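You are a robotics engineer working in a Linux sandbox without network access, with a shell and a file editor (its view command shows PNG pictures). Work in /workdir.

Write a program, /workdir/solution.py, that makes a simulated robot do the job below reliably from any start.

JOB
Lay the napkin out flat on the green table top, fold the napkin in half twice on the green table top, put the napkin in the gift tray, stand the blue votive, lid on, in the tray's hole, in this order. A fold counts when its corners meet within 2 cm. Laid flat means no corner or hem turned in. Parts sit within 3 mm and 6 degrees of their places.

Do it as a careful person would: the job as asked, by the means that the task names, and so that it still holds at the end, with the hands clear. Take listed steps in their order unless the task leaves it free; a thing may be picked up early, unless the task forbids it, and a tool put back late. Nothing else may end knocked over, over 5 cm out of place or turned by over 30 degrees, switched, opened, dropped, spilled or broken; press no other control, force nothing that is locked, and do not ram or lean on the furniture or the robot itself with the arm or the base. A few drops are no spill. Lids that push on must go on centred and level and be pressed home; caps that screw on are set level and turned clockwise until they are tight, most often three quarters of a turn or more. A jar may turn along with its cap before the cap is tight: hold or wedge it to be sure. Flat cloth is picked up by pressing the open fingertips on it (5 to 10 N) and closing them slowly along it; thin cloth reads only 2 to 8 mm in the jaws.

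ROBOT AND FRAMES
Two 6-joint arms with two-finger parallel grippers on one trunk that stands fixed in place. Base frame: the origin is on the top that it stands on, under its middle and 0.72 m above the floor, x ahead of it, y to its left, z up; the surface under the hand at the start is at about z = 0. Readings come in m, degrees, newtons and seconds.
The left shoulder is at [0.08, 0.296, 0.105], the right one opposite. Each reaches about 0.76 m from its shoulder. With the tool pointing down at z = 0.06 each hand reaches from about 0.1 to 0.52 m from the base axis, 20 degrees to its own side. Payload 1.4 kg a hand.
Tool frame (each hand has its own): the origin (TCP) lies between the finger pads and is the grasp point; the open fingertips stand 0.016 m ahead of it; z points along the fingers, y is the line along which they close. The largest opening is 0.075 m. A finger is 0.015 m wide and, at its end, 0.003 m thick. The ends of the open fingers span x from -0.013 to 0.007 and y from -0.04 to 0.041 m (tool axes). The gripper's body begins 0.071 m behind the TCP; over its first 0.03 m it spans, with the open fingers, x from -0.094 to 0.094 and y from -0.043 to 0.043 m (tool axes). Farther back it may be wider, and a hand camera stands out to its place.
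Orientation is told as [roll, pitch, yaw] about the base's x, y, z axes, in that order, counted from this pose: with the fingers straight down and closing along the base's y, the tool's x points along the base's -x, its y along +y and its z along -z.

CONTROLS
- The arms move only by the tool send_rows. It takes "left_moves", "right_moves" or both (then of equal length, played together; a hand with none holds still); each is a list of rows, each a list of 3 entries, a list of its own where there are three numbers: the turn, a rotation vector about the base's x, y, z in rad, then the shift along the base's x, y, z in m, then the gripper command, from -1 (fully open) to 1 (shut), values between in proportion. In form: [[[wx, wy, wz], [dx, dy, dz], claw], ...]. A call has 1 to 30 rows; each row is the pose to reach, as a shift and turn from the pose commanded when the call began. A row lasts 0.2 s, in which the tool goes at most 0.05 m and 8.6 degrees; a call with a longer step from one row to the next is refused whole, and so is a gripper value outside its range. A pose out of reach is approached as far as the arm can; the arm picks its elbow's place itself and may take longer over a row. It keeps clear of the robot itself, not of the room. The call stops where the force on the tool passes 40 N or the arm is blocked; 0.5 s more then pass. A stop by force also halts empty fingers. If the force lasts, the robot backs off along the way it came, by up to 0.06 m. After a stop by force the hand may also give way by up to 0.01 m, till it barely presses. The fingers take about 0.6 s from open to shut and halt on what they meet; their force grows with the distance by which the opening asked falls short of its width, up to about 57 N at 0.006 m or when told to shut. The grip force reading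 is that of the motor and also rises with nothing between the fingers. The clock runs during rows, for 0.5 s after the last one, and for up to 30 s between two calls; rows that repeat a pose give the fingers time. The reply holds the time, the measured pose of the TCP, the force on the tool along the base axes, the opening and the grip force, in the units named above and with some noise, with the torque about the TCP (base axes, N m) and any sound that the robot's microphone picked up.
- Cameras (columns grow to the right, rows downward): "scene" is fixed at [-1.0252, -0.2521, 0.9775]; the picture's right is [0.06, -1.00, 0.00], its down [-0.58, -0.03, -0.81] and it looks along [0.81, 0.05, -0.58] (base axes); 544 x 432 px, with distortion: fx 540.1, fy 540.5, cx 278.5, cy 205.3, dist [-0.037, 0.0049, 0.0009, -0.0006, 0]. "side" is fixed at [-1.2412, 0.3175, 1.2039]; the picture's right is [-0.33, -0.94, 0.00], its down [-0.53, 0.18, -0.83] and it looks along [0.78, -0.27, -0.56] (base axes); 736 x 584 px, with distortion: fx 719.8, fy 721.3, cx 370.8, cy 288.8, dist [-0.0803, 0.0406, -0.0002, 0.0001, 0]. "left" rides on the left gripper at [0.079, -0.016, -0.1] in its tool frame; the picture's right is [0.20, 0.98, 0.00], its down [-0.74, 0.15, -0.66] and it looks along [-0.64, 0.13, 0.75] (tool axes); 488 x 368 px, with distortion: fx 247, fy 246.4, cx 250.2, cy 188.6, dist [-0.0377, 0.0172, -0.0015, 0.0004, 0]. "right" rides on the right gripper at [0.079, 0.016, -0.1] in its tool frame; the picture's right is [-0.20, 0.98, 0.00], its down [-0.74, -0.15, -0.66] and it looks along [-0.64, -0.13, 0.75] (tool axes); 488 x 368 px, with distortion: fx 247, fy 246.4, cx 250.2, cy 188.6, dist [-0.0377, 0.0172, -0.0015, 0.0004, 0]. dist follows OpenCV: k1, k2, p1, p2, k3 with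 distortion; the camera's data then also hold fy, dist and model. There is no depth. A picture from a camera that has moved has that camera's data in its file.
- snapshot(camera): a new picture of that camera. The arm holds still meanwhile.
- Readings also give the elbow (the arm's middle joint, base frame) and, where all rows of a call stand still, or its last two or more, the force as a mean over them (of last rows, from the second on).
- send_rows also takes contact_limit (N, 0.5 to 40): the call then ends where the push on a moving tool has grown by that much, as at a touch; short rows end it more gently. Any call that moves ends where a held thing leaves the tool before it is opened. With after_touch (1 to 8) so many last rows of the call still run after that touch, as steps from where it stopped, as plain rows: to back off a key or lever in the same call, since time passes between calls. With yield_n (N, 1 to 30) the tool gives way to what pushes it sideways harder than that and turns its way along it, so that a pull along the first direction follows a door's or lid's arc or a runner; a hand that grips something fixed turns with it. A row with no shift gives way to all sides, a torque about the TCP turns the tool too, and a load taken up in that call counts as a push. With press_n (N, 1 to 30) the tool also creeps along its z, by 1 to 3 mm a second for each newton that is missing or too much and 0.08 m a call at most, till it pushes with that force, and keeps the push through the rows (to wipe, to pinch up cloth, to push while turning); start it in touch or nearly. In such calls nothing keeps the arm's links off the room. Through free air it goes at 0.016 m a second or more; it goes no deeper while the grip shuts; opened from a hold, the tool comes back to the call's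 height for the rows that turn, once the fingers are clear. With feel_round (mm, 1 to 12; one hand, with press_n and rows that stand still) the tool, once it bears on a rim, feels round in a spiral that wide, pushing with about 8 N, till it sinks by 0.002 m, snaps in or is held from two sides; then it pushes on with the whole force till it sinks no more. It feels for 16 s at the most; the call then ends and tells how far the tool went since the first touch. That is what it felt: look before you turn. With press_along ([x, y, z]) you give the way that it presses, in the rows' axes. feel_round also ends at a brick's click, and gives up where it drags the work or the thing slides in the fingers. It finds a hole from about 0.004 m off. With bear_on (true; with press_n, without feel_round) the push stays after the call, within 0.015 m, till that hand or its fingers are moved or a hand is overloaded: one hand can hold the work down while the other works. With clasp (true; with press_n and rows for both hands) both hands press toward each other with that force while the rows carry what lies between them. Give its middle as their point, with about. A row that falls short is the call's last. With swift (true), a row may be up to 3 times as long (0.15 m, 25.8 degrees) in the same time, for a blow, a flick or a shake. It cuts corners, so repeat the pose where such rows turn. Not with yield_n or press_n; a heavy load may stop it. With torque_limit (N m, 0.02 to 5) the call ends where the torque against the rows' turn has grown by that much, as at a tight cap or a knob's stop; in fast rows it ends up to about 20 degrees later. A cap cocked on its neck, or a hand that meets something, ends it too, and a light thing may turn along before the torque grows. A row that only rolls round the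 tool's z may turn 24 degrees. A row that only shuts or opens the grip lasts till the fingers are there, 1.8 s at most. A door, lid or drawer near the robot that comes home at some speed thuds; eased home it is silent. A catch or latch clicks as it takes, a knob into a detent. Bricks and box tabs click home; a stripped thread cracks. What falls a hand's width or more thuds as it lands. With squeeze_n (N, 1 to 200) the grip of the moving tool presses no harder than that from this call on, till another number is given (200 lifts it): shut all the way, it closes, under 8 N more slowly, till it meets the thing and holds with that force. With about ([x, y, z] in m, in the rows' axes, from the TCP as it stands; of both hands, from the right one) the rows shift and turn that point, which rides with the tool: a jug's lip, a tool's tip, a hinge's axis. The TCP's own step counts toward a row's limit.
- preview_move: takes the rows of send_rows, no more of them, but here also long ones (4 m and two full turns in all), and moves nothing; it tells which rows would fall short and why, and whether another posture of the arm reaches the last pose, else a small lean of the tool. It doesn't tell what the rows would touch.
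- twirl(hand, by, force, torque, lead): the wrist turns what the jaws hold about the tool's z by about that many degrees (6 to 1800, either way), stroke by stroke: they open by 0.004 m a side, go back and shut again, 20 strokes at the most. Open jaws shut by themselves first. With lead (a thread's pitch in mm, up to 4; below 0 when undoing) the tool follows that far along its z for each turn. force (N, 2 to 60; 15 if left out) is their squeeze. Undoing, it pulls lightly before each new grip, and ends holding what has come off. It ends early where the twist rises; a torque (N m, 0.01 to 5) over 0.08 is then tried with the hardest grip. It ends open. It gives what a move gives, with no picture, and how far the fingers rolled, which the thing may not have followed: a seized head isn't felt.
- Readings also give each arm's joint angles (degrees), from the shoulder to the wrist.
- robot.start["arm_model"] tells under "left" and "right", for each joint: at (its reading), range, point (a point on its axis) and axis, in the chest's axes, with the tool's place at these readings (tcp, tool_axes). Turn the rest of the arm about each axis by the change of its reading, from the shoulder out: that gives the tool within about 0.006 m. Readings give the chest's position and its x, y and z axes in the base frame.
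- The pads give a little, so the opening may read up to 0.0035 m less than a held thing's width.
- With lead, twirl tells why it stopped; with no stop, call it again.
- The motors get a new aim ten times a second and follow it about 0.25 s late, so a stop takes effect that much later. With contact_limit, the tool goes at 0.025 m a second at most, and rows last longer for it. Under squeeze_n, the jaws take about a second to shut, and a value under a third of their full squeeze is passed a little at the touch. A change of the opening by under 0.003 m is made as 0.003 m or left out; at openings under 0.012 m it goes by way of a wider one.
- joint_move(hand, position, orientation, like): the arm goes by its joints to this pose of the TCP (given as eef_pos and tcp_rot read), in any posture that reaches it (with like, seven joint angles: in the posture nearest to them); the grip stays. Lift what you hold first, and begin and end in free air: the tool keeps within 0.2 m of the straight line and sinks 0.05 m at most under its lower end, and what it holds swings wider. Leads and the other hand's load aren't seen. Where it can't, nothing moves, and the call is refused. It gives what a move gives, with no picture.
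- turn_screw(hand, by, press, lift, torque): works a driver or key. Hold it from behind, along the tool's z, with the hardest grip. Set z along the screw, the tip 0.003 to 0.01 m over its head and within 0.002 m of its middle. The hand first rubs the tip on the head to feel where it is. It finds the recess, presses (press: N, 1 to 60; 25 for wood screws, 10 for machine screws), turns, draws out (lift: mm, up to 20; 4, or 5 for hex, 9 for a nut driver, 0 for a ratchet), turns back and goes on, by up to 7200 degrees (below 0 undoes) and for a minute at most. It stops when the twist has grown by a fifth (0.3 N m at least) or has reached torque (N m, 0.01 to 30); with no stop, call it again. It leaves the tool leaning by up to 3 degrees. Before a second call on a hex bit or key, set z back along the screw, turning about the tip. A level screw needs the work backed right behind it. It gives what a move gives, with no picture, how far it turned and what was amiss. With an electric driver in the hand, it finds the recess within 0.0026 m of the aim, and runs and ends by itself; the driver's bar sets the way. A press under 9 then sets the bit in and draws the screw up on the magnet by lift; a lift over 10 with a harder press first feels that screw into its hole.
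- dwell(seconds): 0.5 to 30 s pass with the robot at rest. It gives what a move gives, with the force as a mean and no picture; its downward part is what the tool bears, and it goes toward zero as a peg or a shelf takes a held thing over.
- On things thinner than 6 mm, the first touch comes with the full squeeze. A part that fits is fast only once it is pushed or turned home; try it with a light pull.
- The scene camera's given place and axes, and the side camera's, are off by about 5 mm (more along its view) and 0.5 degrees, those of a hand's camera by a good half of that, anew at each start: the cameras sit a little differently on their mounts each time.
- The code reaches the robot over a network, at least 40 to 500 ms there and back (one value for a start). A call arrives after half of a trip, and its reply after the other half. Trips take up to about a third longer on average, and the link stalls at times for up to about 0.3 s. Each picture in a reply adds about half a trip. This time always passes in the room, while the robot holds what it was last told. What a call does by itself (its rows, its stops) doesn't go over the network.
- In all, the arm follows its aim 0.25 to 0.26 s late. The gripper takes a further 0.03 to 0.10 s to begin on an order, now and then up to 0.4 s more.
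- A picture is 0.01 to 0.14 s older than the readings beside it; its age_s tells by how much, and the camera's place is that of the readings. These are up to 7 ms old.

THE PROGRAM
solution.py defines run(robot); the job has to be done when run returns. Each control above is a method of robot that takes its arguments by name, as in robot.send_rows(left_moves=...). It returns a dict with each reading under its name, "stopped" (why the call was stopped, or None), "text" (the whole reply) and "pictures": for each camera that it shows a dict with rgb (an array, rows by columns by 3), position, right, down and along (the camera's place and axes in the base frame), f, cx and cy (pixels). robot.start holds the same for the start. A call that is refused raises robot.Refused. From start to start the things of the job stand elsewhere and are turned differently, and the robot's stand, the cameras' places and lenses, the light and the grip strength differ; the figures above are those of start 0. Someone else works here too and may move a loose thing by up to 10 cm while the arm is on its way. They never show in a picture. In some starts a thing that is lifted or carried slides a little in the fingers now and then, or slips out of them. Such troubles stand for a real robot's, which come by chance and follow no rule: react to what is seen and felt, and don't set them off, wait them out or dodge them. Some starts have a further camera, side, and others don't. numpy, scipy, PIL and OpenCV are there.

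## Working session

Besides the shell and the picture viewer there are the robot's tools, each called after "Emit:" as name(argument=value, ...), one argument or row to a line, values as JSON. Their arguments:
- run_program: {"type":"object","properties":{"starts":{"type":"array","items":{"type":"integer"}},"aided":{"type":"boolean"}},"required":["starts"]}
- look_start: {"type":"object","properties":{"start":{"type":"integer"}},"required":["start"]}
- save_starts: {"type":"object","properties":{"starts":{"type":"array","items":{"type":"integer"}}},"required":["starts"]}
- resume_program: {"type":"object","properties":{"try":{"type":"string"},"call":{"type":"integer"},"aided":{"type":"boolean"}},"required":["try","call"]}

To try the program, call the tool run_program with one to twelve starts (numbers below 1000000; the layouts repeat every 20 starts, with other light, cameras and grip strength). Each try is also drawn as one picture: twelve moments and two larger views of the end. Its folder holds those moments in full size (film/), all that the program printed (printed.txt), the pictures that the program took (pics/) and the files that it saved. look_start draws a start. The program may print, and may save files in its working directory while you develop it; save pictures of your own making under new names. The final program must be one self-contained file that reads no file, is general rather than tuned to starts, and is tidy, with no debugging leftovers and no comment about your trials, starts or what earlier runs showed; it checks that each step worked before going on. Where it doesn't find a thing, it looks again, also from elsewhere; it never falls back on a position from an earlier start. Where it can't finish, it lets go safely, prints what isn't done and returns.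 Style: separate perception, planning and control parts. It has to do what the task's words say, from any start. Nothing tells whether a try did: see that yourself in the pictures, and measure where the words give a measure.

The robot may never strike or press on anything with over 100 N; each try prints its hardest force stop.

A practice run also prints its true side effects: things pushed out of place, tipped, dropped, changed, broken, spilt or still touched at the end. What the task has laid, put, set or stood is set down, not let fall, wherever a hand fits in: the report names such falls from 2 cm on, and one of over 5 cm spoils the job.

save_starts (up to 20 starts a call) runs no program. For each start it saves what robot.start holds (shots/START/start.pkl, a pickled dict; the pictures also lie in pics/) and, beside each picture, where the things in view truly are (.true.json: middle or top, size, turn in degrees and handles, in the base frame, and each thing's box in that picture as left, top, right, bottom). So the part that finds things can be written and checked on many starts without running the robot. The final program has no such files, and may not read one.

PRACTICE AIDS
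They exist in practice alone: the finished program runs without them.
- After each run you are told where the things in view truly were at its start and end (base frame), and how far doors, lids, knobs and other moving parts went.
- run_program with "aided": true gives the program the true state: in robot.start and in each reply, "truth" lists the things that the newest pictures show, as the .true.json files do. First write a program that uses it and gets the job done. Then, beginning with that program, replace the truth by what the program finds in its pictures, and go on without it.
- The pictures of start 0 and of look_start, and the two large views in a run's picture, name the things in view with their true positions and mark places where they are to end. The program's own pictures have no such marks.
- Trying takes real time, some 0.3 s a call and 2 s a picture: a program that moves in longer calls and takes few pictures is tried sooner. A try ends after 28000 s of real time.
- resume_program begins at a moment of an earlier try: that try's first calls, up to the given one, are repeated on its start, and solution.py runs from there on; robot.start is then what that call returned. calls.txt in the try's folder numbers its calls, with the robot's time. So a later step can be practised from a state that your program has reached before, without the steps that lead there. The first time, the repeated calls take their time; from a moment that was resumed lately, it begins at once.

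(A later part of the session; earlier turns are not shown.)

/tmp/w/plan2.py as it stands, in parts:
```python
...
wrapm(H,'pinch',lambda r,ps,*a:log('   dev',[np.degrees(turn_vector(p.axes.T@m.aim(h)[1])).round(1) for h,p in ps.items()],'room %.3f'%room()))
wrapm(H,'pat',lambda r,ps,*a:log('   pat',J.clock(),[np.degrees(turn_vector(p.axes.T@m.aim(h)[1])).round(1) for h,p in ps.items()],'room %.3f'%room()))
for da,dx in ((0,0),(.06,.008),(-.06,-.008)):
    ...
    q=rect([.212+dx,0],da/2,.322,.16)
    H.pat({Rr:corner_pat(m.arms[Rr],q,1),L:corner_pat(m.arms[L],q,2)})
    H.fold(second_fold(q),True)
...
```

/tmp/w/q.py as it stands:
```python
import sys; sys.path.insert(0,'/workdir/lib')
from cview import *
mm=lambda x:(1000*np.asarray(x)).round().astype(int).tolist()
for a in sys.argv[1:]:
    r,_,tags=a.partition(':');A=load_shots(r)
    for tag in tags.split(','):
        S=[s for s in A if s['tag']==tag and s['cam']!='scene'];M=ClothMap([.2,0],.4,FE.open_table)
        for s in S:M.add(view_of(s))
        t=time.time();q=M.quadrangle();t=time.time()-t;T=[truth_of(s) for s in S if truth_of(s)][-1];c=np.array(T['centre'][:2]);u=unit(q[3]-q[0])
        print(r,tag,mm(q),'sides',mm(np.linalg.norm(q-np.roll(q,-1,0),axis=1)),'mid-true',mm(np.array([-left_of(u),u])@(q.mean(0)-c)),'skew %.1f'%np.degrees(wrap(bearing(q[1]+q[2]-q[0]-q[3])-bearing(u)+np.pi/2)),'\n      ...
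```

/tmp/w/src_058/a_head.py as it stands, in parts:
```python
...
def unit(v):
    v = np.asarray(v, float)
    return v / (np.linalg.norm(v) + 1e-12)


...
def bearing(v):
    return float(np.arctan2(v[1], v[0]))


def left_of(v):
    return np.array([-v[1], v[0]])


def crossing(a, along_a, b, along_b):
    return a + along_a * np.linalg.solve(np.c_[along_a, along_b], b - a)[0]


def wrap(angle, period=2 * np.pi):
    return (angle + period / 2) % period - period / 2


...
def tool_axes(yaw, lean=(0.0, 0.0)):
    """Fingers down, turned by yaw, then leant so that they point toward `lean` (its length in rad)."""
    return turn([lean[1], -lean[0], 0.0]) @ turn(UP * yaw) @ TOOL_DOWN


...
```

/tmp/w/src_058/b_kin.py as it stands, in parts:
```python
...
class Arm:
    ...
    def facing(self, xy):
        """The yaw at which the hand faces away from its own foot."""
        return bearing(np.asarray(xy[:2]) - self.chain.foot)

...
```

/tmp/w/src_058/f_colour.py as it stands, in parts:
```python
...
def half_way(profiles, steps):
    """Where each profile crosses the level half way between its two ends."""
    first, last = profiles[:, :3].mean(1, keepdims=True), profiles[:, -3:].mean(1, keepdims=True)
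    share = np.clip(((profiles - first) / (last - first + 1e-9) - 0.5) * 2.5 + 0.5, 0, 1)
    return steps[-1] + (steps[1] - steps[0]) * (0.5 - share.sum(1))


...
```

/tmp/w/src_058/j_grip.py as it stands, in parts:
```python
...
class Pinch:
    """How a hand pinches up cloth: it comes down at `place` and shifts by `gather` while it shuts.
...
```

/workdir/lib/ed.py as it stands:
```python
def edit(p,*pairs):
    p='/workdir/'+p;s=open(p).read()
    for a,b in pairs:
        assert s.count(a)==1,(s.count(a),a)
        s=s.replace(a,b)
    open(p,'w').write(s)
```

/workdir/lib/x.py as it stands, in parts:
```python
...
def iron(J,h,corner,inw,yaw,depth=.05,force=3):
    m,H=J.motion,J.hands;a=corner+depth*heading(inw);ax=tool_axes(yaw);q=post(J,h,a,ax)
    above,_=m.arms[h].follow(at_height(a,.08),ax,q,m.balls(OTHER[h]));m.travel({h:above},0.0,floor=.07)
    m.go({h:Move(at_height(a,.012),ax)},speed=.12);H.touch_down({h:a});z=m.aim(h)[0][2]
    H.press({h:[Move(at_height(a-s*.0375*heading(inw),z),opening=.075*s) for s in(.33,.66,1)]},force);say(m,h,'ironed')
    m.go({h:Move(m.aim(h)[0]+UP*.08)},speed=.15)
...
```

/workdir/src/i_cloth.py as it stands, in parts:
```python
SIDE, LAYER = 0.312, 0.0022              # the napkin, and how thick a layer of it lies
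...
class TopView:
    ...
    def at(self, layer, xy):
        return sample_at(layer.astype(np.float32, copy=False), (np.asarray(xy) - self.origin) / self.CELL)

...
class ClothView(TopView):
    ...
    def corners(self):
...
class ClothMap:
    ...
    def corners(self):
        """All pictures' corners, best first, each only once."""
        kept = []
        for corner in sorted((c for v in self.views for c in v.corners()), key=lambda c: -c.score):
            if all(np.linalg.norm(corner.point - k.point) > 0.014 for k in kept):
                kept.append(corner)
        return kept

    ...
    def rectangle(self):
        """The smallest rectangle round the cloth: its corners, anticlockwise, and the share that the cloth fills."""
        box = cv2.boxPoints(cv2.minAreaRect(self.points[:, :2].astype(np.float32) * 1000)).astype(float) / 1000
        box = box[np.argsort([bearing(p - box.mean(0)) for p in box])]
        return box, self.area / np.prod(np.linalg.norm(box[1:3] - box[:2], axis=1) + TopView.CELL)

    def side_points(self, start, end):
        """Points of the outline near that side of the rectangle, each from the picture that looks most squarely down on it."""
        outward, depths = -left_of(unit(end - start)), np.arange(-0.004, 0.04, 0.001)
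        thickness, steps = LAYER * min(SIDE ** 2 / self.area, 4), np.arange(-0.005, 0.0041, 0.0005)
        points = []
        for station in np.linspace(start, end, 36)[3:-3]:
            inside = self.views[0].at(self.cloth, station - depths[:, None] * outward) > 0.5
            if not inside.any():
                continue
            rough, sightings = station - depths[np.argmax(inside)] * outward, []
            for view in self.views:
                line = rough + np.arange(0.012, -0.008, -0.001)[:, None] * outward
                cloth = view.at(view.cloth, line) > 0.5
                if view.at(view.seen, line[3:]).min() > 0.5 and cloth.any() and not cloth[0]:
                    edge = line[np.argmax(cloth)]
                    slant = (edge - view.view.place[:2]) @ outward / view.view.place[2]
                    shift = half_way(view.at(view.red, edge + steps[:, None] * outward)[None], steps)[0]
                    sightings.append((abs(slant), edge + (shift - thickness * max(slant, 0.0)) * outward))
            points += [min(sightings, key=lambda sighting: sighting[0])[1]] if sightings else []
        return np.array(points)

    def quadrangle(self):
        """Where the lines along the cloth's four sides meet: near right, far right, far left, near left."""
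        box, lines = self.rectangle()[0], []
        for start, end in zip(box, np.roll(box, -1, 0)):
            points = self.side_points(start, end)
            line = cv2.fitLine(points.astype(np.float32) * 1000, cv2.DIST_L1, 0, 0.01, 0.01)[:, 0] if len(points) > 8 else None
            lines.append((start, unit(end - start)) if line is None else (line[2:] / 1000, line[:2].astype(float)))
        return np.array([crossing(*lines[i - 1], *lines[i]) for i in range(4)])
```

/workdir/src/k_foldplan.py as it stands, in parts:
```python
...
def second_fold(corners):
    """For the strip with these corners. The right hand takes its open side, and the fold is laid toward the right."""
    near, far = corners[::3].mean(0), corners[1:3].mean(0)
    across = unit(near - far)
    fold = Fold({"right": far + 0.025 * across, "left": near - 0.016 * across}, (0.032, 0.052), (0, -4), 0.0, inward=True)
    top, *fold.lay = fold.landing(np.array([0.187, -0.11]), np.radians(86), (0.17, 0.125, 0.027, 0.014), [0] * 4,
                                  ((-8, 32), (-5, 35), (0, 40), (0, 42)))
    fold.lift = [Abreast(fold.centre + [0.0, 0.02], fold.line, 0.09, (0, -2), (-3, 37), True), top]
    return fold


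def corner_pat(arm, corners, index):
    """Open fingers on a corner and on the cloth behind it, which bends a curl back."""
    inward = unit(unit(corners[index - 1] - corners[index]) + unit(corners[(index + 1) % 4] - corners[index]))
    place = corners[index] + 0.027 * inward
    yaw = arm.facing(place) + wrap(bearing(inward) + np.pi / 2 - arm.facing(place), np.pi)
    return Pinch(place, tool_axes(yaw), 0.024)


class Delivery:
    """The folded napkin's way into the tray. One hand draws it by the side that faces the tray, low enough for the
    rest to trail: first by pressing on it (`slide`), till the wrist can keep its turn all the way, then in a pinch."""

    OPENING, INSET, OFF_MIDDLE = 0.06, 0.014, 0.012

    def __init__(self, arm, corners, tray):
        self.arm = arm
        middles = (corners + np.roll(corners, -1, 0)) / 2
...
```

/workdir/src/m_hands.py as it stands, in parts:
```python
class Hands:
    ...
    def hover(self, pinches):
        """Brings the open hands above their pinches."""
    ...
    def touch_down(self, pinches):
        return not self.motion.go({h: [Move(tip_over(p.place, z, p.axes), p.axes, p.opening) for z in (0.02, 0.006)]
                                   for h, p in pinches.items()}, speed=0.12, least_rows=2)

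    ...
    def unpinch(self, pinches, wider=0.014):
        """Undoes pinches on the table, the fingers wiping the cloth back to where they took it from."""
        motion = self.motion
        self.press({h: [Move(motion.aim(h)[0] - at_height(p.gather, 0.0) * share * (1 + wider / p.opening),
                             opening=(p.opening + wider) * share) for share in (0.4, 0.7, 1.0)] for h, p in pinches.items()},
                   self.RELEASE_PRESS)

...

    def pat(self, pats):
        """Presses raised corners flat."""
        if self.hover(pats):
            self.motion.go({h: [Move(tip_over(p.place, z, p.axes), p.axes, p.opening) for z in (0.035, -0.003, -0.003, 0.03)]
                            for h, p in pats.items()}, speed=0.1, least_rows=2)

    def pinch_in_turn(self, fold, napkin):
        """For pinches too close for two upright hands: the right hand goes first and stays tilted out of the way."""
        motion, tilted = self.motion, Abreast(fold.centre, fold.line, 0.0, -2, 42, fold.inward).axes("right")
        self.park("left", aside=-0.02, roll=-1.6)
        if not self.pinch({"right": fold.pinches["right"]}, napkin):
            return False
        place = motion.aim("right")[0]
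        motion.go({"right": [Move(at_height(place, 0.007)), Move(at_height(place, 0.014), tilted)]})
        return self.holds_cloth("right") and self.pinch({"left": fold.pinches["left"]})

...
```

```bash
cd /workdir; python3 - <<'E'
import sys;sys.path.insert(0,'lib')
from ed import edit
s=open('src/i_cloth.py').read()
a=s.index('    def side_points')
s=s[:a]+'''    def side_points(self, start, end):
        """Points of the outline near that side of the rectangle as the pictures show them, and how much each is to be trusted."""
        outward, depths = -left_of(unit(end - start)), np.arange(-0.004, 0.04, 0.001)
        thickness, steps = LAYER * min(SIDE ** 2 / self.area, 4), np.arange(-0.005, 0.0041, 0.0005)
        points, weights = [], []
        for station, view in itertools.product(np.linspace(start, end, 36)[3:-3], self.views):
            inside = view.at(self.cloth, station - depths[:, None] * outward) > 0.5
            line = station + (np.arange(0.012, -0.008, -0.001) - depths[np.argmax(inside)])[:, None] * outward
            cloth = view.at(view.cloth, line) > 0.5
            if inside.any() and cloth.any() and not cloth[0] and view.at(view.seen, line[3:]).min() > 0.5:
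                edge = line[np.argmax(cloth)]
                slant = (edge - view.view.place[:2]) @ outward / view.view.place[2]
                shift = half_way(view.at(view.red, edge + steps[:, None] * outward)[None], steps)[0]
                points.append(edge + (shift - thickness * max(slant, 0.0)) * outward)
                weights.append(1 / (1 + (slant / 0.25) ** 2) ** 2)
        return np.array(points), np.array(weights)

    def side_line(self, start, end):
        """A point and the direction of the line along the outline near that side of the rectangle."""
        along, (points, weights) = unit(end - start), self.side_points(start, end)
        if len(points) < 8:
            return start, along
        run, depth, misses = (points - start) @ along, (points - start) @ left_of(along), 0.0
        for _ in range(6):
            slope, offset = np.polyfit(run, depth, 1, w=np.sqrt(weights / np.hypot(misses, 0.001)))
            misses = depth - slope * run - offset
        return start + offset * left_of(along), unit(along + slope * left_of(along))

    def quadrangle(self):
        """Where the lines along the cloth's four sides meet: near right, far right, far left, near left."""
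        box = self.rectangle()[0]
        lines = [self.side_line(start, end) for start, end in zip(box, np.roll(box, -1, 0))]
        return np.array([crossing(*lines[i - 1], *lines[i]) for i in range(4)])
'''
open('src/i_cloth.py','w').write(s)
edit('src/k_foldplan.py',('''    near, far = corners[::3].mean(0), corners[1:3].mean(0)
    across = unit(near - far)
''','''    along = unit(corners[3] - corners[0])       # the first fold's own line, which is to come to lie on itself
    middle, across = corners.mean(0) + 0.003 * along, left_of(along)
    near, far = (crossing(middle, across, a, b - a) for a, b in (corners[::3], corners[1:3]))
'''))
s=open('src/k_foldplan.py').read()
a=s.index('def corner_pat');b=s.index('class Delivery')
s=s[:a]+'''def corner_wipe(arm, corners, index):
    """The pinch that, when undone, pins the cloth with one finger and wipes that corner flat with the other."""
    inward = unit(unit(corners[index - 1] - corners[index]) + unit(corners[(index + 1) % 4] - corners[index]))
    place = corners[index] + 0.05 * inward
    yaw = arm.facing(place) + wrap(bearing(inward) + np.pi / 2 - arm.facing(place), np.pi)
    return Pinch(place, tool_axes(yaw), 0.04, 0.024 * inward)


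'''+s[b:]
open('src/k_foldplan.py','w').write(s)
s=open('src/m_hands.py').read()
a=s.index('    def pat(');b=s.index('    def pinch_in_turn')
s=s[:a]+'''    def iron(self, wipes):
        """Wipes curls out of corners."""
        shut = {h: Pinch(p.place, p.axes, 0.003) for h, p in wipes.items()}
        if self.hover(shut) and self.touch_down(shut):
            self.unpinch(wipes)

'''+s[b:]
open('src/m_hands.py','w').write(s)
E
python3 /tmp/w/q.py 068_start114:s0 064_start114:s0 044_start4:s1 042_start4:s1 054_start106:s8 054_start111:s8 058_start114:s3,s4 | grep -v "  true"
sed -i "s/H.pat({Rr:corner_pat(m.arms\[Rr\],q,1),L:corner_pat(m.arms\[L\],q,2)})/H.iron({Rr:corner_wipe(m.arms[Rr],q,1),L:corner_wipe(m.arms[L],q,2)})/; s/wrapm(H,'pat'/wrapm(H,'iron'/" /tmp/w/plan2.py; cd /tmp/w; python3 plan2.py | grep  "pat\|MISS"
```

```text
068_start114 s0 [[137, -159], [293, -154], [288, 150], [136, 164]] sides [157, 305, 152, 323] mid-true [-2, 2] skew -1.7 
064_start114 s0 [[136, -161], [290, -152], [287, 154], [134, 160]] sides [154, 306, 153, 321] mid-true [-3, 2] skew -0.0 
044_start4 s1 [[129, -161], [287, -161], [280, 160], [126, 158]] sides [158, 321, 154, 319] mid-true [-2, -1] skew -0.3 
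042_start4 s1 [[200, -207], [351, -154], [244, 151], [96, 99]] sides [160, 324, 157, 323] mid-true [-4, -1] skew 0.6 
054_start106 s8 [[103, -153], [262, -171], [289, 140], [134, 155]] sides [160, 312, 156, 310] mid-true [0, -3] skew -0.3 
054_start111 s8 [[103, -157], [256, -167], [267, 147], [117, 149]] sides [153, 315, 150, 306] mid-true [0, -1] skew 0.3 
058_start114 s3 [[60, -153], [363, -145], [376, 152], [70, 156]] sides [303, 297, 307, 310] mid-true [-5, 2] skew 2.2 
058_start114 s4 [[139, -156], [287, -156], [298, 151], [135, 154]] sides [147, 307, 164, 310] mid-true [-1, 0] skew -1.5 
   pat t33 #13 [array([ 4.8, -4. , -1.1]), array([-4.8, -4. ,  1.1])] room 0.071
   pat t97 #41 [array([ 7.5, -6. , -1.7]), array([-5.7, -5.1,  1.3])] room 0.070
   pat t162 #69 [array([ 2.2, -1.9, -0.5]), array([-3.8, -3. ,  0.9])] room 0.072
```

```bash
cd /workdir; wc -l src/*.py lib/*.py
```

```text
    98 src/a_head.py
   248 src/b_kin.py
   203 src/c_motion.py
    82 src/d_camera.py
    46 src/e_viewplan.py
   106 src/f_colour.py
   123 src/g_calib.py
    58 src/h_eyes.py
   250 src/i_cloth.py
   171 src/i_things.py
   104 src/j_grip.py
   180 src/k_flatplan.py
   113 src/k_foldplan.py
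    40 src/k_partplan.py
   196 src/m_hands.py
   144 src/n_parts.py
   139 src/p_job.py
    11 lib/brief.py
    28 lib/cam.py
    18 lib/cv.py
    22 lib/cview.py
    38 lib/dev.py
    22 lib/draw.py
     6 lib/ed.py
    90 lib/exp.py
    32 lib/f2.py
    27 lib/f2b.py
    15 lib/f2c.py
    40 lib/fake.py
    14 lib/fv.py
     7 lib/hs.py
    15 lib/hv.py
     9 lib/last.py
    51 lib/posefit.py
    17 lib/pv.py
    78 lib/rob.py
    14 lib/scn.py
    17 lib/show.py
    44 lib/sv.py
    17 lib/tp.py
    11 lib/tv.py
   125 lib/x.py
  3069 total
```

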